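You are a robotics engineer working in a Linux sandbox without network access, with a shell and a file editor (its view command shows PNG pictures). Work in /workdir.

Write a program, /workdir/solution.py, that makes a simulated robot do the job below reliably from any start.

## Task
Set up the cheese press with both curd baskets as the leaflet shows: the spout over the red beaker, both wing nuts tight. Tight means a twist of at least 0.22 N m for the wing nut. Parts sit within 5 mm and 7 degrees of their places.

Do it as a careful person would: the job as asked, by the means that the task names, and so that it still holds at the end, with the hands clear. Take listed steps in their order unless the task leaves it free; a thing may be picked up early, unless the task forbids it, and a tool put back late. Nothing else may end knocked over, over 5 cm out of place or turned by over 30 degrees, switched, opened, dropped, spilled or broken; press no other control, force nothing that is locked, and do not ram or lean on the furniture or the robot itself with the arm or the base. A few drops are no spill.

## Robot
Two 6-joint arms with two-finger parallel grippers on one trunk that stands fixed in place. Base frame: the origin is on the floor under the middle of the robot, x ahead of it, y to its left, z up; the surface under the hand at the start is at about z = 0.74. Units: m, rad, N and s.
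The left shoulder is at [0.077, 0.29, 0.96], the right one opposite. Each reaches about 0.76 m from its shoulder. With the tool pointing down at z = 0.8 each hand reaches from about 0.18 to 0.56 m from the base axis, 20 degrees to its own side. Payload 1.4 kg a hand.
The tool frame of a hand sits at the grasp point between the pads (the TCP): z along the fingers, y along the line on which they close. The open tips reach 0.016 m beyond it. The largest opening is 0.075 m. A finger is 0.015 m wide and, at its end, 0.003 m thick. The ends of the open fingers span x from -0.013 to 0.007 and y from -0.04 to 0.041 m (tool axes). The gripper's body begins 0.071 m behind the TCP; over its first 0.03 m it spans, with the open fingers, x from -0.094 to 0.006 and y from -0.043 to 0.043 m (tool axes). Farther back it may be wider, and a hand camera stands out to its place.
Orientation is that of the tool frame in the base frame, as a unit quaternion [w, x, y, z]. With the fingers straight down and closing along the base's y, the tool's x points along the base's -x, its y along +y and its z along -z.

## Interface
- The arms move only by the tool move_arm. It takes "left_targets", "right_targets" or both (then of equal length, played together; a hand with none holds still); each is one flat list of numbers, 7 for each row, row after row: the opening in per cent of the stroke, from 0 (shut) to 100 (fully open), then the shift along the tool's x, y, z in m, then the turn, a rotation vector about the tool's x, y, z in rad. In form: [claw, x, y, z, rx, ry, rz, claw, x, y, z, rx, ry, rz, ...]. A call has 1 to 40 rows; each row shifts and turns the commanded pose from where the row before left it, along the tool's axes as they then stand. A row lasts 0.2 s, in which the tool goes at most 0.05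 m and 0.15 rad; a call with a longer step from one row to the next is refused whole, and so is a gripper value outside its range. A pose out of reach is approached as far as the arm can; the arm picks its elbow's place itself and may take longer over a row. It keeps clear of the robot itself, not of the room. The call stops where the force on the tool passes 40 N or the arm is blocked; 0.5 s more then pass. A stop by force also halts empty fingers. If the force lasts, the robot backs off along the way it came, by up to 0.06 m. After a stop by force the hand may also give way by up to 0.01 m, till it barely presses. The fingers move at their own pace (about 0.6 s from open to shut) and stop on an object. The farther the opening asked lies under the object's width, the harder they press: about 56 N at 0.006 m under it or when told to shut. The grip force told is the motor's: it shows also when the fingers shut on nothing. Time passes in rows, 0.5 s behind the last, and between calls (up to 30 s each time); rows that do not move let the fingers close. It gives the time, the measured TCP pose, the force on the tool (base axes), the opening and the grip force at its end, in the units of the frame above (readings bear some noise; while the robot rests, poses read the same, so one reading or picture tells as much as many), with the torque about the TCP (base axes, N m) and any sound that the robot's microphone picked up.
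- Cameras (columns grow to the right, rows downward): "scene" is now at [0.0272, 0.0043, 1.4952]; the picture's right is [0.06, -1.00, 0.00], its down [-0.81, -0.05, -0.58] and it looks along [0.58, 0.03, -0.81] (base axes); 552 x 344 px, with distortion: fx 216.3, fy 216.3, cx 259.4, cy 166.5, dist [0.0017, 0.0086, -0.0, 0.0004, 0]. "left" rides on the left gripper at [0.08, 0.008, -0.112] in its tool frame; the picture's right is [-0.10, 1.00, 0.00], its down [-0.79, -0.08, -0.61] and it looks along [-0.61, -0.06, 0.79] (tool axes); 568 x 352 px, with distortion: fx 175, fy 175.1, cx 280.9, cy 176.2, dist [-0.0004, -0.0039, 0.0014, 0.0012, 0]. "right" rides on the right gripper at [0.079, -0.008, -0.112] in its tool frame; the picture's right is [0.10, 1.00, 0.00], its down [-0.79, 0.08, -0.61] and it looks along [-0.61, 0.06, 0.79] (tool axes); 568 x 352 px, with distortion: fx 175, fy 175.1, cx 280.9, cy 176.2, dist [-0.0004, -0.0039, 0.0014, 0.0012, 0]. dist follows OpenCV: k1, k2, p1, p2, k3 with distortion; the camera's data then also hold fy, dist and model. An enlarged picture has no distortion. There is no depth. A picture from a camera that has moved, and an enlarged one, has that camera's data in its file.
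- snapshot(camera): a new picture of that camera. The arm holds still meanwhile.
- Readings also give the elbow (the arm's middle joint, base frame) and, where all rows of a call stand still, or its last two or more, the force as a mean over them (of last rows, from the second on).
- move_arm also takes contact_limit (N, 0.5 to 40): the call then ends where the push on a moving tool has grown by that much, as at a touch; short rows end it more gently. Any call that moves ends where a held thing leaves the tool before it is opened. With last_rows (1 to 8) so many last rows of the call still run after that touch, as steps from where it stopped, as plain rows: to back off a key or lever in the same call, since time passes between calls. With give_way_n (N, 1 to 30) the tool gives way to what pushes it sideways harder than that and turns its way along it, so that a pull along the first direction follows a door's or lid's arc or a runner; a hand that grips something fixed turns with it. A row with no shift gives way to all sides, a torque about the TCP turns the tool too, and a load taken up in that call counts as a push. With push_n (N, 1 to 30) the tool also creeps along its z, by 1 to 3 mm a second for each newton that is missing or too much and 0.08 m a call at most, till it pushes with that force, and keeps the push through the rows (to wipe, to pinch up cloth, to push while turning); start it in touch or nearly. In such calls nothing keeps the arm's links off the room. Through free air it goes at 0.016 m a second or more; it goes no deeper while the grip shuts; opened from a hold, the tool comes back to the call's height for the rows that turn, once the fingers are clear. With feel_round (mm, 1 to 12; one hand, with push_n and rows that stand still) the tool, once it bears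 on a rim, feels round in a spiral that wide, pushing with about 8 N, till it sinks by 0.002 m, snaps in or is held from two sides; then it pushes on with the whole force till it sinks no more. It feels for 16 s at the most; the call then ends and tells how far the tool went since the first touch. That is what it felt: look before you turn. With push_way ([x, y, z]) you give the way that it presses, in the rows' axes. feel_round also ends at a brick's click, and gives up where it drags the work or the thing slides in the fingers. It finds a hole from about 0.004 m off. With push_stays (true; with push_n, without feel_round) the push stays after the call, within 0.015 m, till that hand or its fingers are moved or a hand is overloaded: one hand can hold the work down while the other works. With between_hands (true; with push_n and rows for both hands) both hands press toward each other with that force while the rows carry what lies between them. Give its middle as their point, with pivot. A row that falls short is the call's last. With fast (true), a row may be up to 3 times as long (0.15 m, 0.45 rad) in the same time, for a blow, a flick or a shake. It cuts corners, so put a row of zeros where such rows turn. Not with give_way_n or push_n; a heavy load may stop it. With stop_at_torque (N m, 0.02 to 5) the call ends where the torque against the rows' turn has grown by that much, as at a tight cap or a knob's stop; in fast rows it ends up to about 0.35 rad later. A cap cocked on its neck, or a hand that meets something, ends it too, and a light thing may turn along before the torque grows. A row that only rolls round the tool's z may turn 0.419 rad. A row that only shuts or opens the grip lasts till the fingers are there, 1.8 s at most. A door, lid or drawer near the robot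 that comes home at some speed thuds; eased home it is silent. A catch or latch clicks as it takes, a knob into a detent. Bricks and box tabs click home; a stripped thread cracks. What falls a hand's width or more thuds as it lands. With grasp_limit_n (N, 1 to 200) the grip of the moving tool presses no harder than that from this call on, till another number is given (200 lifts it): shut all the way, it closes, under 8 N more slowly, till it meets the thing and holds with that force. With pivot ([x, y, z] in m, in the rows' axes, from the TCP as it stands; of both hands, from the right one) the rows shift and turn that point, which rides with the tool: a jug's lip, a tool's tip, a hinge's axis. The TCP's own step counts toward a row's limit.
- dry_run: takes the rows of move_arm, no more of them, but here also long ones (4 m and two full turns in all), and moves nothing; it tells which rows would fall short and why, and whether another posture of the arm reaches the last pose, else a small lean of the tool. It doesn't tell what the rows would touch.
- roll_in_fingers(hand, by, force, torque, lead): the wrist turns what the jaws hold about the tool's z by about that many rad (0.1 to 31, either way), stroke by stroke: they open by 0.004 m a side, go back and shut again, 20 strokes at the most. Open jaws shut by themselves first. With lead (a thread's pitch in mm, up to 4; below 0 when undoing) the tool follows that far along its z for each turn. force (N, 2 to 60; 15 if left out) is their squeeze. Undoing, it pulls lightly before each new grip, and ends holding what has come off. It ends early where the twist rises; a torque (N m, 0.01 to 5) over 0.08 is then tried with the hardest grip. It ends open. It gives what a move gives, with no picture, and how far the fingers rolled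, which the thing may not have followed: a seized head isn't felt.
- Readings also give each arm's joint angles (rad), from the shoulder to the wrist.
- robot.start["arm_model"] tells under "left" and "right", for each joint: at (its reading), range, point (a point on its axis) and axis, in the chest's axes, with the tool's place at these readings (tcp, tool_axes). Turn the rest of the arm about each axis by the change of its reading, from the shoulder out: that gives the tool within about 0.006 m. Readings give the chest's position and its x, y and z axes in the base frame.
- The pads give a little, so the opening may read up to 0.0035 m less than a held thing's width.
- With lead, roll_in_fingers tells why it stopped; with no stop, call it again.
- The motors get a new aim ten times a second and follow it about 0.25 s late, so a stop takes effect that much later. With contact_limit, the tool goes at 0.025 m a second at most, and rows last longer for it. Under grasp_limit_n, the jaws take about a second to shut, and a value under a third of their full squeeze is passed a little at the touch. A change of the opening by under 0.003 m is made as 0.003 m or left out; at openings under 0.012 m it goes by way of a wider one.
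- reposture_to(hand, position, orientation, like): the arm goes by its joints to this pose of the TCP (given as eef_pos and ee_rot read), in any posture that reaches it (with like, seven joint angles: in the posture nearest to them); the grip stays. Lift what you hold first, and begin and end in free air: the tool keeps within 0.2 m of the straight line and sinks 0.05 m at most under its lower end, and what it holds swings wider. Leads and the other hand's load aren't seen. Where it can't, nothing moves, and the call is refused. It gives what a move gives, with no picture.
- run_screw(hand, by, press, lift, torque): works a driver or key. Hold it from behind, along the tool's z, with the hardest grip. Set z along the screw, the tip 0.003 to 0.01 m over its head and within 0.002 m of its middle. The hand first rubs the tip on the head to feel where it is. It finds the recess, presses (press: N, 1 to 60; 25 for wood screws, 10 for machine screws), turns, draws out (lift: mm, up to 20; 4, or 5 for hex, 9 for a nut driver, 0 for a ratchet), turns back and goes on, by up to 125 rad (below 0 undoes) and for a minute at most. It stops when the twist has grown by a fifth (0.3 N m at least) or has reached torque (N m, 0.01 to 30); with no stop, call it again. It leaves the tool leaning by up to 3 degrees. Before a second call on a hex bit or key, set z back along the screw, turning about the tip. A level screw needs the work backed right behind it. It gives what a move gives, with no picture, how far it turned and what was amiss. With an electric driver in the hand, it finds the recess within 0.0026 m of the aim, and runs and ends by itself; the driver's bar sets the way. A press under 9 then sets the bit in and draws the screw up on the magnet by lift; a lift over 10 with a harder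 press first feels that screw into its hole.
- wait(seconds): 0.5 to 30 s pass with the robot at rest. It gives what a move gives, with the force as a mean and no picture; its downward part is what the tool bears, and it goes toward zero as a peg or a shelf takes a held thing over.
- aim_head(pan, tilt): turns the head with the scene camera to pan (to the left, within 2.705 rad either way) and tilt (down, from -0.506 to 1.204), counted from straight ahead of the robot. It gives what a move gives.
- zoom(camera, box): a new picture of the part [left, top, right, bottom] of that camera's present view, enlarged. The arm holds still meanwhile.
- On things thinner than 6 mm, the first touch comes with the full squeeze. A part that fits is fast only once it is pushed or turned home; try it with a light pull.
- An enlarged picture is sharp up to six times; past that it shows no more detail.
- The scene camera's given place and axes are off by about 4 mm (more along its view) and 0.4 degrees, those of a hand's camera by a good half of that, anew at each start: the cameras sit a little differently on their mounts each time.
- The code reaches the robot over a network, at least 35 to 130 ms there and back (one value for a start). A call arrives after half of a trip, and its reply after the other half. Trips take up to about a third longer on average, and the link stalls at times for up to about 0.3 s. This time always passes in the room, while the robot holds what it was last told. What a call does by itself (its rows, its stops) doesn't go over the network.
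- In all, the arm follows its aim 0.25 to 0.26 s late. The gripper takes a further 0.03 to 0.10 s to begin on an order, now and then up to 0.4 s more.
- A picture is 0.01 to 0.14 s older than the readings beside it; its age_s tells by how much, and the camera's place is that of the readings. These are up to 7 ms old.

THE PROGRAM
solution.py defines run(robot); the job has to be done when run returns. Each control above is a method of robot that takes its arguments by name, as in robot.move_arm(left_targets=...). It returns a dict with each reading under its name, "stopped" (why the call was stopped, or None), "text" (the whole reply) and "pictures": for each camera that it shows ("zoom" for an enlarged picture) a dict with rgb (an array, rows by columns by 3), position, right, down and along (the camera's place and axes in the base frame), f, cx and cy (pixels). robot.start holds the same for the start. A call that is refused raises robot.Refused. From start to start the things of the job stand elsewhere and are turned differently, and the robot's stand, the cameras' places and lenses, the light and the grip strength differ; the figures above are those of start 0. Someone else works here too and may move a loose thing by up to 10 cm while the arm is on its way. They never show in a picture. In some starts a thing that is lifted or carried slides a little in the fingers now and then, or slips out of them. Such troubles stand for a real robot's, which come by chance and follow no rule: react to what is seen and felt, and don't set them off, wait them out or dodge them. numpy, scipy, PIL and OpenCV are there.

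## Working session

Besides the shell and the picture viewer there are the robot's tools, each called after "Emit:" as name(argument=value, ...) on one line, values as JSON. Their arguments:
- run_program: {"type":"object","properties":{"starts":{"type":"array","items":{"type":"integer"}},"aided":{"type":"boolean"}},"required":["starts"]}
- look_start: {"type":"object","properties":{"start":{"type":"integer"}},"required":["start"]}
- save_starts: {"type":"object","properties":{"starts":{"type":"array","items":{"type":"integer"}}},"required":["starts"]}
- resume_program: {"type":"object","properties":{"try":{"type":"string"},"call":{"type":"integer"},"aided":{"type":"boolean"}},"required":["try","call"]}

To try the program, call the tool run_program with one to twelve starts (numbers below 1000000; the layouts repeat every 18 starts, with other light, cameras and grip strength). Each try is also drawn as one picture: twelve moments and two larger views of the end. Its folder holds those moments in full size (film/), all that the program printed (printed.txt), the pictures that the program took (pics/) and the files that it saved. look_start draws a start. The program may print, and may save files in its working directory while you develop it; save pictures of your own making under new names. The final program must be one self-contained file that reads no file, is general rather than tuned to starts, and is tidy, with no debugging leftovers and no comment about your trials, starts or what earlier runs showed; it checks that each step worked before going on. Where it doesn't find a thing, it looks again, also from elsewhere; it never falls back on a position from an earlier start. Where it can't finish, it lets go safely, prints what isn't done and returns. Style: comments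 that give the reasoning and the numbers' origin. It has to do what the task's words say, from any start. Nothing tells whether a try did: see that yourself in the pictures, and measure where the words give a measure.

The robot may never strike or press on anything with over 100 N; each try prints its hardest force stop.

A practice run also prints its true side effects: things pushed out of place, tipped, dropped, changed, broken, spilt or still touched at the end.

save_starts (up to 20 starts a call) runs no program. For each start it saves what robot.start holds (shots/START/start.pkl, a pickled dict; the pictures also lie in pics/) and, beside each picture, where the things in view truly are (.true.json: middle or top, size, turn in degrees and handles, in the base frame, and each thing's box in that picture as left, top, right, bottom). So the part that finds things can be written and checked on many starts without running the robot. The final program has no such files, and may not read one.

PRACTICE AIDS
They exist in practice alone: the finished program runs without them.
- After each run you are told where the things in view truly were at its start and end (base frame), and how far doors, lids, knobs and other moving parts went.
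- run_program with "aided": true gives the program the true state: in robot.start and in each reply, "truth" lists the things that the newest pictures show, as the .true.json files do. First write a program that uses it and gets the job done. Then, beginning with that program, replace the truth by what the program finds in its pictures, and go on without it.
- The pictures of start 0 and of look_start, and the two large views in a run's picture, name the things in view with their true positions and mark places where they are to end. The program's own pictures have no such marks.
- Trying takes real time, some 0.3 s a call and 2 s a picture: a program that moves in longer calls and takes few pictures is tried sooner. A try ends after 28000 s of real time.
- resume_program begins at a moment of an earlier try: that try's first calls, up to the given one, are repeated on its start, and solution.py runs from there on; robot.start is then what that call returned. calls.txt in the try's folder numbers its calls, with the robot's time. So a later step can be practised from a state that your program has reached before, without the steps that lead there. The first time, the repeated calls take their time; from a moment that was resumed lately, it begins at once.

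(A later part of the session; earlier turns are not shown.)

View /workdir/runs/002_start1/pics/000_scene.png

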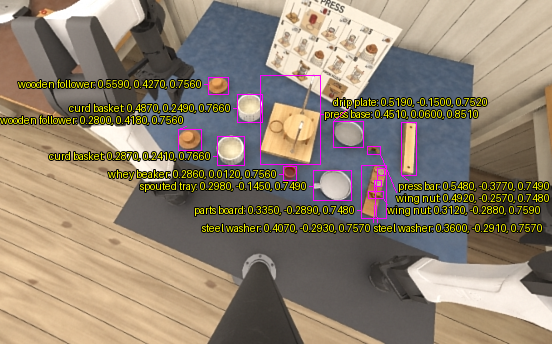

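```bash
cd /workdir; cat > solution.py <<'E'
import numpy as np
from PIL import Image
def run(robot):
    r=robot.aim_head(pan=0.1,tilt=0.75)
    print(r['text'])
    r=robot.snapshot(camera='scene')
    print(r['text'])
    for i,b in enumerate([[200,20,360,140],[190,60,280,130],[260,60,350,130],[190,110,280,180],[260,110,350,180],[210,170,300,260],[290,190,400,280],[130,170,240,260]]):
        r=robot.zoom(camera='scene',box=b)
        print(r['text'], {k:(v if k!='rgb' else v.shape) for k,v in r['pictures']['zoom'].items()})
E
python3 - <<'E'
import json,glob
for s in range(18):
    T={}
    for c in ['scene','left','right']:
        for t in json.load(open(f'shots/{s}/pics/000_{c}.true.json'))['things']:
            T[(t['name'],tuple(t['centre']))]=t
    print('---',s)
    for k,t in sorted(T.items()):
        print(f"  {t['name']:16s}",t['centre'],t['size'],t['yaw'],t['tilt'],t['foot_top_z'],{a:b for a,b in t.items() if a not in('name','centre','size','yaw','tilt','foot_top_z','box')})
E
```

```text
--- 0
  curd basket      [0.268, 0.376, 0.766] [0.096, 0.096, 0.052] 147.0 0 [0.74, 0.792] {}
  curd basket      [0.433, 0.396, 0.766] [0.096, 0.096, 0.052] 158.0 0 [0.74, 0.792] {}
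  drip plate       [0.447, -0.055, 0.752] [0.11, 0.11, 0.025] -87.0 0 [0.74, 0.765] {}
  parts board      [0.317, -0.188, 0.748] [0.044, 0.19, 0.016] -102.0 0 [0.74, 0.756] {}
  press bar        [0.336, -0.303, 0.749] [0.216, 0.034, 0.018] 12.0 0 [0.74, 0.758] {}
  press base       [0.414, 0.154, 0.851] [0.224, 0.188, 0.223] 92.0 0 [0.74, 0.963] {}
  spouted tray     [0.247, -0.07, 0.749] [0.11, 0.131, 0.018] -87.0 0 [0.74, 0.758] {}
  steel washer     [0.341, -0.194, 0.757] [0.024, 0.024, 0.002] -102.0 0 [0.756, 0.758] {}
  steel washer     [0.387, -0.204, 0.757] [0.024, 0.024, 0.002] -102.0 0 [0.756, 0.758] {}
  whey beaker      [0.192, 0.127, 0.756] [0.044, 0.044, 0.032] -53.0 0 [0.74, 0.772] {}
  wing nut         [0.232, -0.17, 0.756] [0.044, 0.017, 0.023] 33.0 90 [0.748, 0.765] {}
  wing nut         [0.536, -0.1, 0.748] [0.044, 0.017, 0.023] 101.0 90 [0.74, 0.757] {}
  wooden follower  [0.269, 0.523, 0.756] [0.085, 0.085, 0.032] 83.0 0 [0.74, 0.772] {}
  wooden follower  [0.464, 0.53, 0.756] [0.085, 0.085, 0.032] 156.0 0 [0.74, 0.772] {}
--- 1
  curd basket      [0.287, 0.241, 0.766] [0.096, 0.096, 0.052] 110.0 0 [0.74, 0.792] {}
  curd basket      [0.487, 0.249, 0.766] [0.096, 0.096, 0.052] 9.0 0 [0.74, 0.792] {}
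  drip plate       [0.519, -0.15, 0.752] [0.11, 0.11, 0.025] -104.0 0 [0.74, 0.765] {}
  parts board      [0.335, -0.289, 0.748] [0.044, 0.19, 0.016] -93.0 0 [0.74, 0.756] {}
  press bar        [0.548, -0.377, 0.749] [0.216, 0.034, 0.018] -176.0 0 [0.74, 0.758] {}
  press base       [0.451, 0.06, 0.851] [0.224, 0.188, 0.223] -175.0 0 [0.74, 0.963] {}
  spouted tray     [0.298, -0.145, 0.749] [0.11, 0.131, 0.018] -156.0 0 [0.74, 0.758] {}
  steel washer     [0.36, -0.291, 0.757] [0.024, 0.024, 0.002] -93.0 0 [0.756, 0.758] {}
  steel washer     [0.407, -0.293, 0.757] [0.024, 0.024, 0.002] -93.0 0 [0.756, 0.758] {}
  whey beaker      [0.286, 0.012, 0.756] [0.044, 0.044, 0.032] -163.0 0 [0.74, 0.772] {}
  wing nut         [0.312, -0.288, 0.759] [0.044, 0.017, 0.023] -93.0 0 [0.748, 0.771] {}
  wing nut         [0.492, -0.257, 0.748] [0.044, 0.017, 0.023] -90.0 90 [0.74, 0.757] {}
  wooden follower  [0.28, 0.418, 0.756] [0.085, 0.085, 0.032] -92.0 0 [0.74, 0.772] {}
  wooden follower  [0.559, 0.427, 0.756] [0.085, 0.085, 0.032] -32.0 0 [0.74, 0.772] {}
--- 2
  curd basket      [0.361, 0.315, 0.766] [0.096, 0.096, 0.052] 88.0 0 [0.74, 0.792] {}
  curd basket      [0.464, 0.475, 0.766] [0.096, 0.096, 0.052] -121.0 0 [0.74, 0.792] {}
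  drip plate       [0.421, -0.04, 0.752] [0.11, 0.11, 0.025] -86.0 0 [0.74, 0.765] {}
  parts board      [0.348, -0.193, 0.748] [0.044, 0.19, 0.016] -92.0 0 [0.74, 0.756] {}
  press bar        [0.424, -0.355, 0.749] [0.216, 0.034, 0.018] 6.0 0 [0.74, 0.758] {}
  press base       [0.368, 0.137, 0.851] [0.224, 0.188, 0.223] 178.0 0 [0.74, 0.963] {}
  spouted tray     [0.239, -0.052, 0.749] [0.11, 0.131, 0.018] -98.0 0 [0.74, 0.758] {}
  steel washer     [0.373, -0.194, 0.757] [0.024, 0.024, 0.002] -92.0 0 [0.756, 0.758] {}
  steel washer     [0.42, -0.196, 0.757] [0.024, 0.024, 0.002] -92.0 0 [0.756, 0.758] {}
  whey beaker      [0.335, 0.47, 0.756] [0.044, 0.044, 0.032] 92.0 0 [0.74, 0.772] {}
  wing nut         [0.187, 0.05, 0.748] [0.044, 0.017, 0.023] 147.0 90 [0.74, 0.757] {}
  wing nut         [0.591, -0.121, 0.748] [0.044, 0.017, 0.023] -75.0 90 [0.74, 0.757] {}
  wooden follower  [0.247, 0.615, 0.756] [0.085, 0.085, 0.032] -179.0 0 [0.74, 0.772] {}
  wooden follower  [0.514, 0.318, 0.756] [0.085, 0.085, 0.032] -112.0 0 [0.74, 0.772] {}
--- 3
  curd basket      [0.325, 0.278, 0.766] [0.096, 0.096, 0.052] 147.0 0 [0.74, 0.792] {}
  curd basket      [0.46, 0.368, 0.766] [0.096, 0.096, 0.052] -91.0 0 [0.74, 0.792] {}
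  drip plate       [0.575, -0.041, 0.752] [0.11, 0.11, 0.025] -128.0 0 [0.74, 0.765] {}
  parts board      [0.431, -0.183, 0.748] [0.044, 0.19, 0.016] -99.0 0 [0.74, 0.756] {}
  press bar        [0.433, -0.304, 0.749] [0.216, 0.034, 0.018] -157.0 0 [0.74, 0.758] {}
  press base       [0.505, 0.175, 0.851] [0.224, 0.188, 0.223] 90.0 0 [0.74, 0.963] {}
  spouted tray     [0.344, -0.066, 0.749] [0.11, 0.131, 0.018] -85.0 0 [0.74, 0.758] {}
  steel washer     [0.456, -0.187, 0.757] [0.024, 0.024, 0.002] -99.0 0 [0.756, 0.758] {}
  steel washer     [0.502, -0.194, 0.757] [0.024, 0.024, 0.002] -99.0 0 [0.756, 0.758] {}
  whey beaker      [0.309, 0.169, 0.756] [0.044, 0.044, 0.032] -13.0 0 [0.74, 0.772] {}
  wing nut         [0.298, -0.193, 0.748] [0.044, 0.017, 0.023] -86.0 90 [0.74, 0.757] {}
  wing nut         [0.607, -0.166, 0.748] [0.044, 0.017, 0.023] -25.0 90 [0.74, 0.757] {}
  wooden follower  [0.311, 0.425, 0.756] [0.085, 0.085, 0.032] 173.0 0 [0.74, 0.772] {}
  wooden follower  [0.51, 0.545, 0.756] [0.085, 0.085, 0.032] -16.0 0 [0.74, 0.772] {}
--- 4
  curd basket      [0.267, 0.265, 0.766] [0.096, 0.096, 0.052] -120.0 0 [0.74, 0.792] {}
  curd basket      [0.569, 0.356, 0.766] [0.096, 0.096, 0.052] 31.0 0 [0.74, 0.792] {}
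  drip plate       [0.559, -0.06, 0.752] [0.11, 0.11, 0.025] 14.0 0 [0.74, 0.765] {}
  parts board      [0.395, -0.168, 0.748] [0.044, 0.19, 0.016] -90.0 0 [0.74, 0.756] {}
  press bar        [0.311, -0.31, 0.749] [0.216, 0.034, 0.018] 54.0 0 [0.74, 0.758] {}
  press base       [0.481, 0.145, 0.851] [0.224, 0.188, 0.223] -85.0 0 [0.74, 0.963] {}
  spouted tray     [0.319, -0.055, 0.749] [0.11, 0.131, 0.018] -90.0 0 [0.74, 0.758] {}
  steel washer     [0.42, -0.168, 0.757] [0.024, 0.024, 0.002] -90.0 0 [0.756, 0.758] {}
  steel washer     [0.467, -0.168, 0.757] [0.024, 0.024, 0.002] -90.0 0 [0.756, 0.758] {}
  whey beaker      [0.255, 0.089, 0.756] [0.044, 0.044, 0.032] 176.0 0 [0.74, 0.772] {}
  wing nut         [0.213, -0.029, 0.748] [0.044, 0.017, 0.023] 90.0 90 [0.74, 0.757] {}
  wing nut         [0.258, -0.152, 0.748] [0.044, 0.017, 0.023] -60.0 90 [0.74, 0.757] {}
  wooden follower  [0.314, 0.55, 0.756] [0.085, 0.085, 0.032] 14.0 0 [0.74, 0.772] {}
  wooden follower  [0.433, 0.453, 0.756] [0.085, 0.085, 0.032] 78.0 0 [0.74, 0.772] {}
--- 5
  curd basket      [0.41, 0.289, 0.766] [0.096, 0.096, 0.052] -93.0 0 [0.74, 0.792] {}
  curd basket      [0.566, 0.293, 0.766] [0.096, 0.096, 0.052] -111.0 0 [0.74, 0.792] {}
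  drip plate       [0.638, -0.062, 0.752] [0.11, 0.11, 0.025] -112.0 0 [0.74, 0.765] {}
  parts board      [0.459, -0.269, 0.748] [0.044, 0.19, 0.016] -90.0 0 [0.74, 0.756] {}
  press bar        [0.485, -0.335, 0.749] [0.216, 0.034, 0.018] 3.0 0 [0.74, 0.758] {}
  press base       [0.444, 0.059, 0.851] [0.224, 0.188, 0.223] 89.0 0 [0.74, 0.963] {}
  spouted tray     [0.404, -0.16, 0.749] [0.11, 0.131, 0.018] -86.0 0 [0.74, 0.758] {}
  steel washer     [0.484, -0.269, 0.757] [0.024, 0.024, 0.002] -90.0 0 [0.756, 0.758] {}
  steel washer     [0.531, -0.269, 0.757] [0.024, 0.024, 0.002] -90.0 0 [0.756, 0.758] {}
  whey beaker      [0.593, 0.113, 0.756] [0.044, 0.044, 0.032] -152.0 0 [0.74, 0.772] {}
  wing nut         [0.574, -0.205, 0.748] [0.044, 0.017, 0.023] -151.0 90 [0.74, 0.757] {}
  wing nut         [0.624, -0.271, 0.748] [0.044, 0.017, 0.023] -153.0 90 [0.74, 0.757] {}
  wooden follower  [0.43, 0.435, 0.756] [0.085, 0.085, 0.032] 109.0 0 [0.74, 0.772] {}
  wooden follower  [0.673, 0.436, 0.756] [0.085, 0.085, 0.032] 65.0 0 [0.74, 0.772] {}
--- 6
  curd basket      [0.34, 0.27, 0.766] [0.096, 0.096, 0.052] -73.0 0 [0.74, 0.792] {}
  curd basket      [0.5, 0.255, 0.766] [0.096, 0.096, 0.052] -90.0 0 [0.74, 0.792] {}
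  drip plate       [0.56, -0.153, 0.752] [0.11, 0.11, 0.025] -62.0 0 [0.74, 0.765] {}
  parts board      [0.445, -0.268, 0.748] [0.044, 0.19, 0.016] -90.0 0 [0.74, 0.756] {}
  press bar        [0.394, -0.347, 0.749] [0.216, 0.034, 0.018] 8.0 0 [0.74, 0.758] {}
  press base       [0.502, 0.063, 0.851] [0.224, 0.188, 0.223] -96.0 0 [0.74, 0.963] {}
  spouted tray     [0.362, -0.14, 0.749] [0.11, 0.131, 0.018] -96.0 0 [0.74, 0.758] {}
  steel washer     [0.47, -0.268, 0.757] [0.024, 0.024, 0.002] -90.0 0 [0.756, 0.758] {}
  steel washer     [0.517, -0.268, 0.757] [0.024, 0.024, 0.002] -90.0 0 [0.756, 0.758] {}
  whey beaker      [0.349, 0.096, 0.756] [0.044, 0.044, 0.032] -36.0 0 [0.74, 0.772] {}
  wing nut         [0.273, 0.056, 0.748] [0.044, 0.017, 0.023] -99.0 90 [0.74, 0.757] {}
  wing nut         [0.553, -0.328, 0.748] [0.044, 0.017, 0.023] 17.0 90 [0.74, 0.757] {}
  wooden follower  [0.429, 0.508, 0.756] [0.085, 0.085, 0.032] -114.0 0 [0.74, 0.772] {}
  wooden follower  [0.579, 0.402, 0.756] [0.085, 0.085, 0.032] 132.0 0 [0.74, 0.772] {}
--- 7
  curd basket      [0.385, 0.316, 0.766] [0.096, 0.096, 0.052] 2.0 0 [0.74, 0.792] {}
  curd basket      [0.596, 0.243, 0.766] [0.096, 0.096, 0.052] -159.0 0 [0.74, 0.792] {}
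  drip plate       [0.647, -0.155, 0.752] [0.11, 0.11, 0.025] 84.0 0 [0.74, 0.765] {}
  parts board      [0.443, -0.255, 0.748] [0.044, 0.19, 0.016] -89.0 0 [0.74, 0.756] {}
  press bar        [0.493, -0.438, 0.749] [0.216, 0.034, 0.018] -62.0 0 [0.74, 0.758] {}
  press base       [0.526, 0.05, 0.851] [0.224, 0.188, 0.223] -90.0 0 [0.74, 0.963] {}
  spouted tray     [0.42, -0.151, 0.749] [0.11, 0.131, 0.018] -86.0 0 [0.74, 0.758] {}
  steel washer     [0.468, -0.254, 0.757] [0.024, 0.024, 0.002] -89.0 0 [0.756, 0.758] {}
  steel washer     [0.515, -0.253, 0.757] [0.024, 0.024, 0.002] -89.0 0 [0.756, 0.758] {}
  whey beaker      [0.341, 0.142, 0.756] [0.044, 0.044, 0.032] 155.0 0 [0.74, 0.772] {}
  wing nut         [0.352, -0.35, 0.748] [0.044, 0.017, 0.023] 38.0 90 [0.74, 0.757] {}
  wing nut         [0.545, -0.126, 0.748] [0.044, 0.017, 0.023] 120.0 90 [0.74, 0.757] {}
  wooden follower  [0.382, 0.474, 0.756] [0.085, 0.085, 0.032] -30.0 0 [0.74, 0.772] {}
  wooden follower  [0.623, 0.407, 0.756] [0.085, 0.085, 0.032] 83.0 0 [0.74, 0.772] {}
--- 8
  curd basket      [0.336, 0.471, 0.766] [0.096, 0.096, 0.052] 155.0 0 [0.74, 0.792] {}
  curd basket      [0.52, 0.421, 0.766] [0.096, 0.096, 0.052] 3.0 0 [0.74, 0.792] {}
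  drip plate       [0.334, -0.265, 0.752] [0.11, 0.11, 0.025] -83.0 0 [0.74, 0.765] {}
  parts board      [0.311, -0.11, 0.748] [0.044, 0.19, 0.016] -96.0 0 [0.74, 0.756] {}
  press bar        [0.506, -0.235, 0.749] [0.216, 0.034, 0.018] -103.0 0 [0.74, 0.758] {}
  press base       [0.446, 0.204, 0.851] [0.224, 0.188, 0.223] -79.0 0 [0.74, 0.963] {}
  spouted tray     [0.407, 0.002, 0.749] [0.11, 0.131, 0.018] -85.0 0 [0.74, 0.758] {}
  steel washer     [0.336, -0.113, 0.757] [0.024, 0.024, 0.002] -96.0 0 [0.756, 0.758] {}
  steel washer     [0.383, -0.117, 0.757] [0.024, 0.024, 0.002] -96.0 0 [0.756, 0.758] {}
  whey beaker      [0.279, 0.246, 0.756] [0.044, 0.044, 0.032] 130.0 0 [0.74, 0.772] {}
  wing nut         [0.274, -0.116, 0.756] [0.044, 0.017, 0.023] -51.0 90 [0.748, 0.765] {}
  wing nut         [0.283, 0.035, 0.748] [0.044, 0.017, 0.023] -9.0 90 [0.74, 0.757] {}
  wooden follower  [0.32, 0.655, 0.756] [0.085, 0.085, 0.032] -40.0 0 [0.74, 0.772] {}
  wooden follower  [0.617, 0.556, 0.756] [0.085, 0.085, 0.032] -119.0 0 [0.74, 0.772] {}
--- 9
  curd basket      [0.21, 0.293, 0.766] [0.096, 0.096, 0.052] -175.0 0 [0.74, 0.792] {}
  curd basket      [0.455, 0.264, 0.766] [0.096, 0.096, 0.052] 109.0 0 [0.74, 0.792] {}
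  drip plate       [0.456, -0.124, 0.752] [0.11, 0.11, 0.025] -81.0 0 [0.74, 0.765] {}
  parts board      [0.331, -0.24, 0.748] [0.044, 0.19, 0.016] -88.0 0 [0.74, 0.756] {}
  press bar        [0.339, -0.338, 0.749] [0.216, 0.034, 0.018] -173.0 0 [0.74, 0.758] {}
  press base       [0.38, 0.067, 0.851] [0.224, 0.188, 0.223] -10.0 0 [0.74, 0.963] {}
  spouted tray     [0.233, -0.132, 0.749] [0.11, 0.131, 0.018] -97.0 0 [0.74, 0.758] {}
  steel washer     [0.356, -0.24, 0.757] [0.024, 0.024, 0.002] -88.0 0 [0.756, 0.758] {}
  steel washer     [0.403, -0.238, 0.757] [0.024, 0.024, 0.002] -88.0 0 [0.756, 0.758] {}
  whey beaker      [0.317, 0.27, 0.756] [0.044, 0.044, 0.032] 166.0 0 [0.74, 0.772] {}
  wing nut         [0.239, -0.408, 0.748] [0.044, 0.017, 0.023] 170.0 90 [0.74, 0.757] {}
  wing nut         [0.547, -0.229, 0.748] [0.044, 0.017, 0.023] 145.0 90 [0.74, 0.757] {}
  wooden follower  [0.278, 0.448, 0.756] [0.085, 0.085, 0.032] 136.0 0 [0.74, 0.772] {}
  wooden follower  [0.526, 0.427, 0.756] [0.085, 0.085, 0.032] -2.0 0 [0.74, 0.772] {}
--- 10
  curd basket      [0.253, 0.281, 0.766] [0.096, 0.096, 0.052] 4.0 0 [0.74, 0.792] {}
  curd basket      [0.471, 0.31, 0.766] [0.096, 0.096, 0.052] 65.0 0 [0.74, 0.792] {}
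  drip plate       [0.536, -0.047, 0.752] [0.11, 0.11, 0.025] -83.0 0 [0.74, 0.765] {}
  leaflet          [0.725, 0.17, 0.873] [0.42, 0.193, 0.265] -86.0 0 [0.74, 1.005] {}
  parts board      [0.427, -0.168, 0.748] [0.044, 0.19, 0.016] -84.0 0 [0.74, 0.756] {}
  press bar        [0.404, -0.439, 0.749] [0.216, 0.034, 0.018] 138.0 0 [0.74, 0.758] {}
  press base       [0.331, 0.072, 0.851] [0.224, 0.188, 0.223] -88.0 0 [0.74, 0.963] {}
  spouted tray     [0.229, -0.134, 0.749] [0.11, 0.131, 0.018] -105.0 0 [0.74, 0.758] {}
  steel washer     [0.452, -0.165, 0.757] [0.024, 0.024, 0.002] -84.0 0 [0.756, 0.758] {}
  steel washer     [0.498, -0.16, 0.757] [0.024, 0.024, 0.002] -84.0 0 [0.756, 0.758] {}
  whey beaker      [0.506, 0.132, 0.756] [0.044, 0.044, 0.032] -121.0 0 [0.74, 0.772] {}
  wing nut         [0.18, 0.112, 0.748] [0.044, 0.017, 0.023] 65.0 90 [0.74, 0.757] {}
  wing nut         [0.431, -0.292, 0.748] [0.044, 0.017, 0.023] 162.0 90 [0.74, 0.757] {}
  wooden follower  [0.288, 0.457, 0.756] [0.085, 0.085, 0.032] -136.0 0 [0.74, 0.772] {}
  wooden follower  [0.526, 0.464, 0.756] [0.085, 0.085, 0.032] 173.0 0 [0.74, 0.772] {}
--- 11
  curd basket      [0.41, 0.363, 0.766] [0.096, 0.096, 0.052] -81.0 0 [0.74, 0.792] {}
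  curd basket      [0.563, 0.355, 0.766] [0.096, 0.096, 0.052] -1.0 0 [0.74, 0.792] {}
  drip plate       [0.499, -0.065, 0.752] [0.11, 0.11, 0.025] -90.0 0 [0.74, 0.765] {}
  parts board      [0.506, -0.209, 0.748] [0.044, 0.19, 0.016] -81.0 0 [0.74, 0.756] {}
  press bar        [0.447, -0.3, 0.749] [0.216, 0.034, 0.018] -178.0 0 [0.74, 0.758] {}
  press base       [0.426, 0.15, 0.851] [0.224, 0.188, 0.223] -90.0 0 [0.74, 0.963] {}
  spouted tray     [0.305, -0.049, 0.749] [0.11, 0.131, 0.018] -91.0 0 [0.74, 0.758] {}
  steel washer     [0.531, -0.205, 0.757] [0.024, 0.024, 0.002] -81.0 0 [0.756, 0.758] {}
  steel washer     [0.578, -0.197, 0.757] [0.024, 0.024, 0.002] -81.0 0 [0.756, 0.758] {}
  whey beaker      [0.264, 0.215, 0.756] [0.044, 0.044, 0.032] -106.0 0 [0.74, 0.772] {}
  wing nut         [0.32, -0.204, 0.748] [0.044, 0.017, 0.023] -130.0 90 [0.74, 0.757] {}
  wing nut         [0.591, 0.114, 0.748] [0.044, 0.017, 0.023] 38.0 90 [0.74, 0.757] {}
  wooden follower  [0.352, 0.537, 0.756] [0.085, 0.085, 0.032] 167.0 0 [0.74, 0.772] {}
  wooden follower  [0.49, 0.56, 0.756] [0.085, 0.085, 0.032] -41.0 0 [0.74, 0.772] {}
--- 12
  curd basket      [0.355, 0.326, 0.766] [0.096, 0.096, 0.052] 96.0 0 [0.74, 0.792] {}
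  curd basket      [0.483, 0.357, 0.766] [0.096, 0.096, 0.052] -107.0 0 [0.74, 0.792] {}
  drip plate       [0.541, -0.119, 0.752] [0.11, 0.11, 0.025] -90.0 0 [0.74, 0.765] {}
  parts board      [0.395, -0.218, 0.748] [0.044, 0.19, 0.016] -90.0 0 [0.74, 0.756] {}
  press bar        [0.425, -0.275, 0.749] [0.216, 0.034, 0.018] -1.0 0 [0.74, 0.758] {}
  press base       [0.469, 0.103, 0.851] [0.224, 0.188, 0.223] -9.0 0 [0.74, 0.963] {}
  spouted tray     [0.323, -0.116, 0.749] [0.11, 0.131, 0.018] -92.0 0 [0.74, 0.758] {}
  steel washer     [0.42, -0.218, 0.757] [0.024, 0.024, 0.002] -90.0 0 [0.756, 0.758] {}
  steel washer     [0.467, -0.218, 0.757] [0.024, 0.024, 0.002] -90.0 0 [0.756, 0.758] {}
  whey beaker      [0.266, 0.124, 0.756] [0.044, 0.044, 0.032] 55.0 0 [0.74, 0.772] {}
  wing nut         [0.288, -0.351, 0.748] [0.044, 0.017, 0.023] 44.0 90 [0.74, 0.757] {}
  wing nut         [0.481, -0.404, 0.748] [0.044, 0.017, 0.023] -131.0 90 [0.74, 0.757] {}
  wooden follower  [0.291, 0.499, 0.756] [0.085, 0.085, 0.032] -62.0 0 [0.74, 0.772] {}
  wooden follower  [0.46, 0.566, 0.756] [0.085, 0.085, 0.032] 50.0 0 [0.74, 0.772] {}
--- 13
  curd basket      [0.412, 0.261, 0.766] [0.096, 0.096, 0.052] 156.0 0 [0.74, 0.792] {}
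  curd basket      [0.683, 0.291, 0.766] [0.096, 0.096, 0.052] -97.0 0 [0.74, 0.792] {}
  drip plate       [0.682, -0.137, 0.752] [0.11, 0.11, 0.025] 129.0 0 [0.74, 0.765] {}
  parts board      [0.477, -0.269, 0.748] [0.044, 0.19, 0.016] -91.0 0 [0.74, 0.756] {}
  press bar        [0.447, -0.475, 0.749] [0.216, 0.034, 0.018] 176.0 0 [0.74, 0.758] {}
  press base       [0.535, 0.074, 0.851] [0.224, 0.188, 0.223] 0.0 0 [0.74, 0.963] {}
  spouted tray     [0.455, -0.156, 0.749] [0.11, 0.131, 0.018] 102.0 0 [0.74, 0.758] {}
  steel washer     [0.502, -0.269, 0.757] [0.024, 0.024, 0.002] -91.0 0 [0.756, 0.758] {}
  steel washer     [0.549, -0.27, 0.757] [0.024, 0.024, 0.002] -91.0 0 [0.756, 0.758] {}
  whey beaker      [0.336, -0.101, 0.756] [0.044, 0.044, 0.032] 20.0 0 [0.74, 0.772] {}
  wing nut         [0.333, -0.276, 0.748] [0.044, 0.017, 0.023] -112.0 90 [0.74, 0.757] {}
  wing nut         [0.68, -0.313, 0.748] [0.044, 0.017, 0.023] 103.0 90 [0.74, 0.757] {}
  wooden follower  [0.42, 0.398, 0.756] [0.085, 0.085, 0.032] 160.0 0 [0.74, 0.772] {}
  wooden follower  [0.664, 0.454, 0.756] [0.085, 0.085, 0.032] 7.0 0 [0.74, 0.772] {}
--- 14
  curd basket      [0.251, 0.436, 0.766] [0.096, 0.096, 0.052] 164.0 0 [0.74, 0.792] {}
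  curd basket      [0.482, 0.417, 0.766] [0.096, 0.096, 0.052] 30.0 0 [0.74, 0.792] {}
  drip plate       [0.502, -0.013, 0.752] [0.11, 0.11, 0.025] -98.0 0 [0.74, 0.765] {}
  parts board      [0.284, -0.116, 0.748] [0.044, 0.19, 0.016] -94.0 0 [0.74, 0.756] {}
  press bar        [0.477, -0.271, 0.749] [0.216, 0.034, 0.018] 121.0 0 [0.74, 0.758] {}
  press base       [0.379, 0.196, 0.851] [0.224, 0.188, 0.223] -90.0 0 [0.74, 0.963] {}
  spouted tray     [0.263, -0.004, 0.749] [0.11, 0.131, 0.018] -92.0 0 [0.74, 0.758] {}
  steel washer     [0.309, -0.118, 0.757] [0.024, 0.024, 0.002] -94.0 0 [0.756, 0.758] {}
  steel washer     [0.356, -0.121, 0.757] [0.024, 0.024, 0.002] -94.0 0 [0.756, 0.758] {}
  whey beaker      [0.233, 0.275, 0.756] [0.044, 0.044, 0.032] -50.0 0 [0.74, 0.772] {}
  wing nut         [0.201, -0.188, 0.748] [0.044, 0.017, 0.023] -79.0 90 [0.74, 0.757] {}
  wing nut         [0.231, 0.131, 0.748] [0.044, 0.017, 0.023] -7.0 90 [0.74, 0.757] {}
  wooden follower  [0.257, 0.569, 0.756] [0.085, 0.085, 0.032] -156.0 0 [0.74, 0.772] {}
  wooden follower  [0.391, 0.591, 0.756] [0.085, 0.085, 0.032] 10.0 0 [0.74, 0.772] {}
--- 15
  curd basket      [0.386, 0.359, 0.766] [0.096, 0.096, 0.052] -100.0 0 [0.74, 0.792] {}
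  curd basket      [0.511, 0.386, 0.766] [0.096, 0.096, 0.052] -177.0 0 [0.74, 0.792] {}
  drip plate       [0.625, -0.056, 0.752] [0.11, 0.11, 0.025] -98.0 0 [0.74, 0.765] {}
  parts board      [0.34, -0.18, 0.748] [0.044, 0.19, 0.016] -81.0 0 [0.74, 0.756] {}
  press bar        [0.537, -0.318, 0.749] [0.216, 0.034, 0.018] -104.0 0 [0.74, 0.758] {}
  press base       [0.465, 0.16, 0.851] [0.224, 0.188, 0.223] -88.0 0 [0.74, 0.963] {}
  spouted tray     [0.347, -0.062, 0.749] [0.11, 0.131, 0.018] -100.0 0 [0.74, 0.758] {}
  steel washer     [0.364, -0.176, 0.757] [0.024, 0.024, 0.002] -81.0 0 [0.756, 0.758] {}
  steel washer     [0.411, -0.169, 0.757] [0.024, 0.024, 0.002] -81.0 0 [0.756, 0.758] {}
  whey beaker      [0.286, 0.47, 0.756] [0.044, 0.044, 0.032] -174.0 0 [0.74, 0.772] {}
  wing nut         [0.279, 0.069, 0.748] [0.044, 0.017, 0.023] -25.0 90 [0.74, 0.757] {}
  wing nut         [0.47, -0.046, 0.748] [0.044, 0.017, 0.023] 108.0 90 [0.74, 0.757] {}
  wooden follower  [0.29, 0.579, 0.756] [0.085, 0.085, 0.032] 70.0 0 [0.74, 0.772] {}
  wooden follower  [0.5, 0.589, 0.756] [0.085, 0.085, 0.032] -18.0 0 [0.74, 0.772] {}
--- 16
  curd basket      [0.304, 0.227, 0.766] [0.096, 0.096, 0.052] -7.0 0 [0.74, 0.792] {}
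  curd basket      [0.426, 0.245, 0.766] [0.096, 0.096, 0.052] -92.0 0 [0.74, 0.792] {}
  drip plate       [0.46, -0.155, 0.752] [0.11, 0.11, 0.025] -177.0 0 [0.74, 0.765] {}
  parts board      [0.401, -0.297, 0.748] [0.044, 0.19, 0.016] -71.0 0 [0.74, 0.756] {}
  press bar        [0.382, -0.427, 0.749] [0.216, 0.034, 0.018] 23.0 0 [0.74, 0.758] {}
  press base       [0.495, 0.032, 0.851] [0.224, 0.188, 0.223] 4.0 0 [0.74, 0.963] {}
  spouted tray     [0.303, -0.157, 0.749] [0.11, 0.131, 0.018] -84.0 0 [0.74, 0.758] {}
  steel washer     [0.425, -0.288, 0.757] [0.024, 0.024, 0.002] -71.0 0 [0.756, 0.758] {}
  steel washer     [0.469, -0.273, 0.757] [0.024, 0.024, 0.002] -71.0 0 [0.756, 0.758] {}
  whey beaker      [0.286, 0.049, 0.756] [0.044, 0.044, 0.032] -23.0 0 [0.74, 0.772] {}
  wing nut         [0.259, -0.319, 0.748] [0.044, 0.017, 0.023] 27.0 90 [0.74, 0.757] {}
  wing nut         [0.609, -0.235, 0.748] [0.044, 0.017, 0.023] 96.0 90 [0.74, 0.757] {}
  wooden follower  [0.359, 0.384, 0.756] [0.085, 0.085, 0.032] -134.0 0 [0.74, 0.772] {}
  wooden follower  [0.564, 0.255, 0.756] [0.085, 0.085, 0.032] 6.0 0 [0.74, 0.772] {}
--- 17
  curd basket      [0.264, 0.377, 0.766] [0.096, 0.096, 0.052] -151.0 0 [0.74, 0.792] {}
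  curd basket      [0.418, 0.379, 0.766] [0.096, 0.096, 0.052] -79.0 0 [0.74, 0.792] {}
  drip plate       [0.492, -0.051, 0.752] [0.11, 0.11, 0.025] -100.0 0 [0.74, 0.765] {}
  leaflet          [0.73, 0.116, 0.873] [0.42, 0.193, 0.265] -83.0 0 [0.74, 1.005] {}
  parts board      [0.345, -0.168, 0.748] [0.044, 0.19, 0.016] -90.0 0 [0.74, 0.756] {}
  press bar        [0.373, -0.363, 0.749] [0.216, 0.034, 0.018] 133.0 0 [0.74, 0.758] {}
  press base       [0.372, 0.165, 0.851] [0.224, 0.188, 0.223] -91.0 0 [0.74, 0.963] {}
  spouted tray     [0.281, -0.057, 0.749] [0.11, 0.131, 0.018] -76.0 0 [0.74, 0.758] {}
  steel washer     [0.37, -0.168, 0.757] [0.024, 0.024, 0.002] -90.0 0 [0.756, 0.758] {}
  steel washer     [0.417, -0.168, 0.757] [0.024, 0.024, 0.002] -90.0 0 [0.756, 0.758] {}
  whey beaker      [0.212, 0.256, 0.756] [0.044, 0.044, 0.032] 18.0 0 [0.74, 0.772] {}
  wing nut         [0.192, -0.221, 0.748] [0.044, 0.017, 0.023] 149.0 90 [0.74, 0.757] {}
  wing nut         [0.33, -0.22, 0.748] [0.044, 0.017, 0.023] 13.0 90 [0.74, 0.757] {}
  wooden follower  [0.278, 0.542, 0.756] [0.085, 0.085, 0.032] -35.0 0 [0.74, 0.772] {}
  wooden follower  [0.468, 0.573, 0.756] [0.085, 0.085, 0.032] 8.0 0 [0.74, 0.772] {}
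```

Emit:
run_program(starts=[1])

```text
start 1: the program ran to its end; ended at 2 s after 10 calls; force stops 0; side effects: none; picture: runs/003_start1/film.png
truly, at the start (base frame, m): press base middle [0.451, 0.06, 0.851], turned -175.0 degrees; whey beaker middle [0.286, 0.012, 0.756], turned -163.0 degrees; spouted tray middle [0.298, -0.145, 0.749], turned -156.0 degrees; drip plate middle [0.519, -0.15, 0.752], turned -104.0 degrees; curd basket middle [0.287, 0.241, 0.766], turned 110.0 degrees; wooden follower middle [0.28, 0.418, 0.756], turned -92.0 degrees; curd basket middle [0.487, 0.249, 0.766], turned 9.0 degrees; wooden follower middle [0.559, 0.427, 0.756], turned -32.0 degrees; press bar middle [0.548, -0.377, 0.749], turned -176.0 degrees; steel washer middle [0.36, -0.291, 0.757], turned -93.0 degrees; steel washer middle [0.407, -0.293, 0.757], turned -93.0 degrees; wing nut middle [0.492, -0.257, 0.748], turned -90.0 degrees; wing nut middle [0.312, -0.288, 0.759], turned -93.0 degrees; parts board middle [0.335, -0.289, 0.748], turned -93.0 degrees
truly, at the end (base frame, m): press base middle [0.451, 0.06, 0.851], turned -175.0 degrees; whey beaker middle [0.286, 0.012, 0.756], turned -163.0 degrees; spouted tray middle [0.298, -0.145, 0.749], turned -156.0 degrees; drip plate middle [0.519, -0.15, 0.752], turned -104.0 degrees; curd basket middle [0.287, 0.241, 0.766], turned 110.0 degrees; wooden follower middle [0.28, 0.418, 0.756], turned -92.0 degrees; curd basket middle [0.487, 0.249, 0.766], turned 9.0 degrees; wooden follower middle [0.559, 0.427, 0.756], turned -32.0 degrees; press bar middle [0.548, -0.377, 0.749], turned -176.0 degrees; steel washer middle [0.36, -0.291, 0.757], turned -93.0 degrees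; steel washer middle [0.407, -0.293, 0.757], turned -93.0 degrees; wing nut middle [0.492, -0.257, 0.748], turned -90.0 degrees; wing nut middle [0.312, -0.288, 0.759], turned -93.0 degrees; parts board middle [0.335, -0.289, 0.748], turned -93.0 degrees
 0.0, 0.0], [0.0, 1.0, 0.0], [0.0, 0.0, 1.0]]
head pan, tilt: [0.101, 0.749]
taken
2.90 times; it has an f, cx and cy of its own {'position': array([0.0374, 0.0085, 1.5112]), 'right': array([ 0.1005, -0.9949,  0.    ]), 'down': array([-0.6775, -0.0685, -0.7323]), 'along': array([ 0.7286,  0.0736, -0.681 ]), 'f': 616.6, 'cx': 216.4, 'cy': 423.3, 'age_s': 0.117, 'rgb': (347, 552, 3)}
4.96 times; it has an f, cx and cy of its own {'position': array([0.0374, 0.0085, 1.5112]), 'right': array([ 0.1005, -0.9949,  0.    ]), 'down': array([-0.6775, -0.0685, -0.7323]), 'along': array([ 0.7286,  0.0736, -0.681 ]), 'f': 1055.6, 'cx': 396.8, 'cy': 527.6, 'age_s': 0.138, 'rgb': (347, 552, 3)}
4.96 times; it has an f, cx and cy of its own {'position': array([0.0374, 0.0085, 1.5112]), 'right': array([ 0.1005, -0.9949,  0.    ]), 'down': array([-0.6775, -0.0685, -0.7323]), 'along': array([ 0.7286,  0.0736, -0.681 ]), 'f': 1055.6, 'cx': 50.0, 'cy': 527.6, 'age_s': 0.115, 'rgb': (347, 552, 3)}
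4.95 times; it has an f, cx and cy of its own {'position': array([0.0374, 0.0085, 1.5112]), 'right': array([ 0.1005, -0.9949,  0.    ]), 'down': array([-0.6775, -0.0685, -0.7323]), 'along': array([ 0.7286,  0.0736, -0.681 ]), 'f': 1053.1, 'cx': 396.6, 'cy': 279.8, 'age_s': 0.135, 'rgb': (347, 552, 3)}
4.95 times; it has an f, cx and cy of its own {'position': array([0.0374, 0.0085, 1.5112]), 'right': array([ 0.1005, -0.9949,  0.    ]), 'down': array([-0.6775, -0.0685, -0.7323]), 'along': array([ 0.7286,  0.0736, -0.681 ]), 'f': 1053.1, 'cx': 50.5, 'cy': 279.8, 'age_s': 0.136, 'rgb': (347, 552, 3)}
3.85 times; it has an f, cx and cy of its own {'position': array([0.0374, 0.0085, 1.5112]), 'right': array([ 0.1005, -0.9949,  0.    ]), 'down': array([-0.6775, -0.0685, -0.7323]), 'along': array([ 0.7286,  0.0736, -0.681 ]), 'f': 819.7, 'cx': 293.0, 'cy': -13.5, 'age_s': 0.123, 'rgb': (347, 552, 3)}
3.85 times; it has an f, cx and cy of its own {'position': array([0.0374, 0.0085, 1.5112]), 'right': array([ 0.1005, -0.9949,  0.    ]), 'down': array([-0.6775, -0.0685, -0.7323]), 'along': array([ 0.7286,  0.0736, -0.681 ]), 'f': 820.4, 'cx': -53.0, 'cy': -90.4, 'age_s': 0.133, 'rgb': (347, 552, 3)}
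3.85 times; it has an f, cx and cy of its own {'position': array([0.0374, 0.0085, 1.5112]), 'right': array([ 0.1005, -0.9949,  0.    ]), 'down': array([-0.6775, -0.0685, -0.7323]), 'along': array([ 0.7286,  0.0736, -0.681 ]), 'f': 819.7, 'cx': 562.1, 'cy': -13.5, 'age_s': 0.12, 'rgb': (347, 552, 3)}
```

```bash
cd /workdir; ls -R runs/003_start1; cat runs/003_start1/calls.txt; head -c 2500 runs/003_start1/printed.txt
```

```text
runs/003_start1:
calls.txt
film
film.png
pics
printed.txt
solution.py

runs/003_start1/film:
00_0s.png
01_0s.png
02_0s.png
03_1s.png
04_1s.png
05_1s.png
06_1s.png
07_1s.png
08_1s.png
09_2s.png
10_2s.png
11_2s.png

runs/003_start1/pics:
000_left.json
000_left.png
000_right.json
000_right.png
000_scene.json
000_scene.png
002_scene.json
002_scene.png
003_zoom.json
003_zoom.png
004_zoom.json
004_zoom.png
005_zoom.json
005_zoom.png
006_zoom.json
006_zoom.png
007_zoom.json
007_zoom.png
008_zoom.json
008_zoom.png
009_zoom.json
009_zoom.png
010_zoom.json
010_zoom.png
1 1.4 s aim_head
2 1.5 s snapshot
3 1.6 s zoom
4 1.7 s zoom
5 1.8 s zoom
6 1.9 s zoom
7 2.0 s zoom
8 2.1 s zoom
9 2.3 s zoom
10 2.4 s zoom
clock: 1.4
left_eef_pos: [0.2819, 0.4331, 0.9711]
left_ee_rot: [-0.006, 0.001, 1.0, 0.004]
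left_force: [0.5, 0.5, -0.1]
left_moment: [0.03, 0.0, 0.0]
left_width: 0.075
left_grasp_force: 0.1
left_joint angles: [-0.457, 0.103, 0.0, 1.756, 1.29, 1.585, -0.457]
left_elbow: [0.1018, 0.321, 1.2229]
right_eef_pos: [0.2365, -0.4894, 0.9733]
right_ee_rot: [0.0, 0.001, 1.0, -0.006]
right_force: [0.8, 0.3, 0.1]
right_moment: [0.02, -0.04, 0.0]
right_width: 0.075
right_grasp_force: 0.2
right_joint angles: [-0.705, 0.063, 0.0, 1.787, 1.283, 1.58, -0.703]
right_elbow: [0.0879, -0.324, 1.2231]
chest position: [-0.0001, 0.0003, 0.9599]
chest axes: [[1.0, 0.0, 0.0], [0.0, 1.0, 0.0], [0.0, 0.0, 1.0]]
head pan, tilt: [0.101, 0.749]
taken
2.90 times; it has an f, cx and cy of its own {'position': array([0.0374, 0.0085, 1.5112]), 'right': array([ 0.1005, -0.9949,  0.    ]), 'down': array([-0.6775, -0.0685, -0.7323]), 'along': array([ 0.7286,  0.0736, -0.681 ]), 'f': 616.6, 'cx': 216.4, 'cy': 423.3, 'age_s': 0.117, 'rgb': (347, 552, 3)}
4.96 times; it has an f, cx and cy of its own {'position': array([0.0374, 0.0085, 1.5112]), 'right': array([ 0.1005, -0.9949,  0.    ]), 'down': array([-0.6775, -0.0685, -0.7323]), 'along': array([ 0.7286,  0.0736, -0.681 ]), 'f': 1055.6, 'cx': 396.8, 'cy': 527.6, 'age_s': 0.138, 'rgb': (347, 552, 3)}
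4.96 times; it has an f, cx and cy of its own {'position': array([0.0374, 0.0085, 1.5112]), 'right': array([ 0.1005, -0.9949,  0.    ]), 'down': array([-0.6775, -0.0685, -0.7323]), 'along': array([ 0.7286,  0.0736, -0.681 ]), 'f': 1055.6, 'cx': 50.0, 'cy': 527.6, 'age_s': 0.115, 'rgb': (347, 552, 3)}
4.95 times; it has an f, cx and cy of its own {'position': array([0.0374, 0.0085, 1.5112]), 'right': array([ 0.1005, -0.9949,  0.    ]), 'down': array([-0.6775, -0.0685, -0.7323]), 'along': array([ 0.7286,  0.0736, -0.681 ]), 'f': 1053.1, 'cx': 396.6, 'cy': 279.8, 'age_s': 0.135, 'rgb': (347, 552, 3)}
4.95 times; it has an f, cx and cy of its own {'position': array([0.0374, 0.0085, 1.5112]), 'right': array([ 0.1005, -0.9949,  0.    ]), 'down': array([-0.6775, -0.0685, -0.7323]), 'along': array([ 0.7286,  0.0736, -0.681 ]), 'f': 1053.1, 'cx': 50.5, 'cy': 279.8, 'age_s': 0.136, 'rgb': (347, 552, 3)}
3.85 times; it has an f, cx and cy of its own {'position': array([0.0374, 0.0085, 1.5112]), 'right': array([ 0.1005, -0.9949,  0.    ]), 'down': array([-0.6775, -0.0685, -0.7323]), 'along': array([ 0.7286,  0.0736, -0.681 ]), 'f': 819.7, 'cx': 293.0, 'cy': -1
```

View /workdir/runs/003_start1/pics/003_zoom.png

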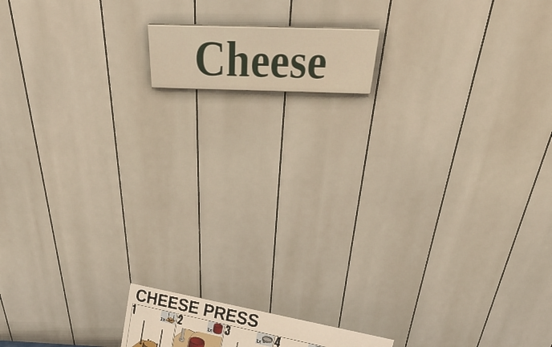

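View /workdir/runs/003_start1/pics/002_scene.png

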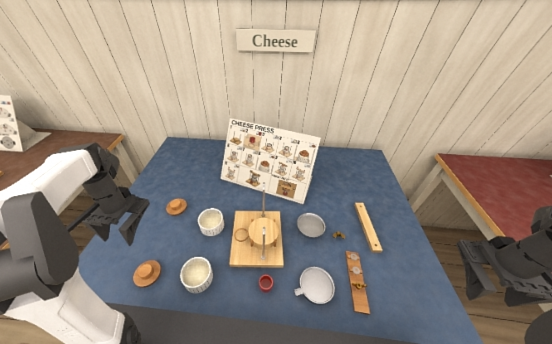

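View /workdir/runs/003_start1/film.png

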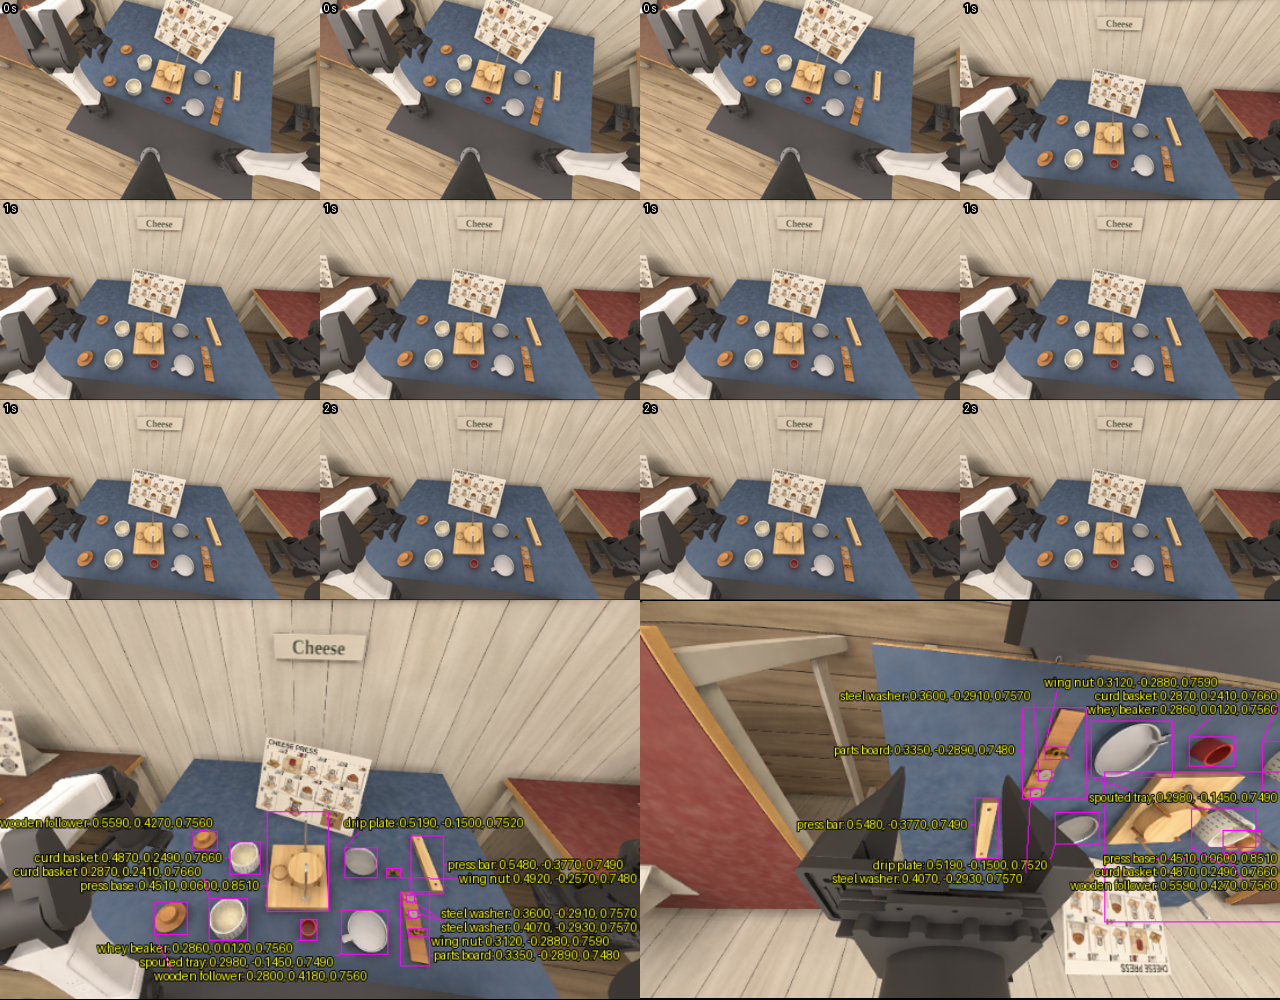

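```bash
cd /workdir; cat > solution.py <<'E'
import numpy as np
from PIL import Image
def run(robot):
    r=robot.aim_head(pan=0.1,tilt=0.75)
    for i,b in enumerate([[200,115,345,205],[215,118,285,162],[260,122,330,166],[215,145,285,189],[255,160,325,204],[215,185,305,275],[210,215,302,272],[285,205,377,262],[280,260,372,317],[140,195,232,252],[125,245,217,302],[330,195,422,255]]):
        r=robot.zoom(camera='scene',box=b)
        print(r['text'])
E
```

```text
(no output)
```

Emit:
run_program(starts=[1])

```text
start 1: the program ran to its end; ended at 3 s after 13 calls; force stops 0; side effects: none; picture: runs/004_start1/film.png
truly, at the start (base frame, m): press base middle [0.451, 0.06, 0.851], turned -175.0 degrees; whey beaker middle [0.286, 0.012, 0.756], turned -163.0 degrees; spouted tray middle [0.298, -0.145, 0.749], turned -156.0 degrees; drip plate middle [0.519, -0.15, 0.752], turned -104.0 degrees; curd basket middle [0.287, 0.241, 0.766], turned 110.0 degrees; wooden follower middle [0.28, 0.418, 0.756], turned -92.0 degrees; curd basket middle [0.487, 0.249, 0.766], turned 9.0 degrees; wooden follower middle [0.559, 0.427, 0.756], turned -32.0 degrees; press bar middle [0.548, -0.377, 0.749], turned -176.0 degrees; steel washer middle [0.36, -0.291, 0.757], turned -93.0 degrees; steel washer middle [0.407, -0.293, 0.757], turned -93.0 degrees; wing nut middle [0.492, -0.257, 0.748], turned -90.0 degrees; wing nut middle [0.312, -0.288, 0.759], turned -93.0 degrees; parts board middle [0.335, -0.289, 0.748], turned -93.0 degrees
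truly, at the end (base frame, m): press base middle [0.451, 0.06, 0.851], turned -175.0 degrees; whey beaker middle [0.286, 0.012, 0.756], turned -163.0 degrees; spouted tray middle [0.298, -0.145, 0.749], turned -156.0 degrees; drip plate middle [0.519, -0.15, 0.752], turned -104.0 degrees; curd basket middle [0.287, 0.241, 0.766], turned 110.0 degrees; wooden follower middle [0.28, 0.418, 0.756], turned -92.0 degrees; curd basket middle [0.487, 0.249, 0.766], turned 9.0 degrees; wooden follower middle [0.559, 0.427, 0.756], turned -32.0 degrees; press bar middle [0.548, -0.377, 0.749], turned -176.0 degrees; steel washer middle [0.36, -0.291, 0.757], turned -93.0 degrees; steel washer middle [0.407, -0.293, 0.757], turned -93.0 degrees; wing nut middle [0.492, -0.257, 0.748], turned -90.0 degrees; wing nut middle [0.312, -0.288, 0.759], turned -93.0 degrees; parts board middle [0.335, -0.289, 0.748], turned -93.0 degrees
3.81 times; it has an f, cx and cy of its own
7.87 times; it has an f, cx and cy of its own
7.87 times; it has an f, cx and cy of its own
7.87 times; it has an f, cx and cy of its own
7.87 times; it has an f, cx and cy of its own
3.85 times; it has an f, cx and cy of its own
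6.00 times; it has an f, cx and cy of its own
6.02 times; it has an f, cx and cy of its own
6.02 times; it has an f, cx and cy of its own
6.00 times; it has an f, cx and cy of its own
6.02 times; it has an f, cx and cy of its own
5.77 times; it has an f, cx and cy of its own
```

```bash
cd /workdir; mkdir -p tools view; cat > tools/mont.py <<'E'
import sys
from PIL import Image, ImageDraw
def mont(files,out,cols=2,scale=1.0,label=True):
    ims=[Image.open(f).convert('RGB') for f in files]
    ims=[i.resize((int(i.width*scale),int(i.height*scale)),Image.LANCZOS) for i in ims]
    w=max(i.width for i in ims);h=max(i.height for i in ims)
    rows=(len(ims)+cols-1)//cols
    M=Image.new('RGB',(w*cols,h*rows))
    for k,i in enumerate(ims):
        if label: ImageDraw.Draw(i).text((3,3),files[k].split('/')[-1],fill=(255,255,0))
        M.paste(i,((k%cols)*w,(k//cols)*h))
    M.save(out)
if __name__=='__main__':
    mont(sys.argv[4:],sys.argv[1],int(sys.argv[2]),float(sys.argv[3]))
E
P=runs/004_start1/pics; python3 tools/mont.py view/a.png 2 1.6 $P/003_zoom.png $P/004_zoom.png $P/005_zoom.png $P/006_zoom.png; python3 tools/mont.py view/b.png 3 1.0 $P/00[2789]_zoom.png $P/01*_zoom.png
```

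```text
(no output)
```

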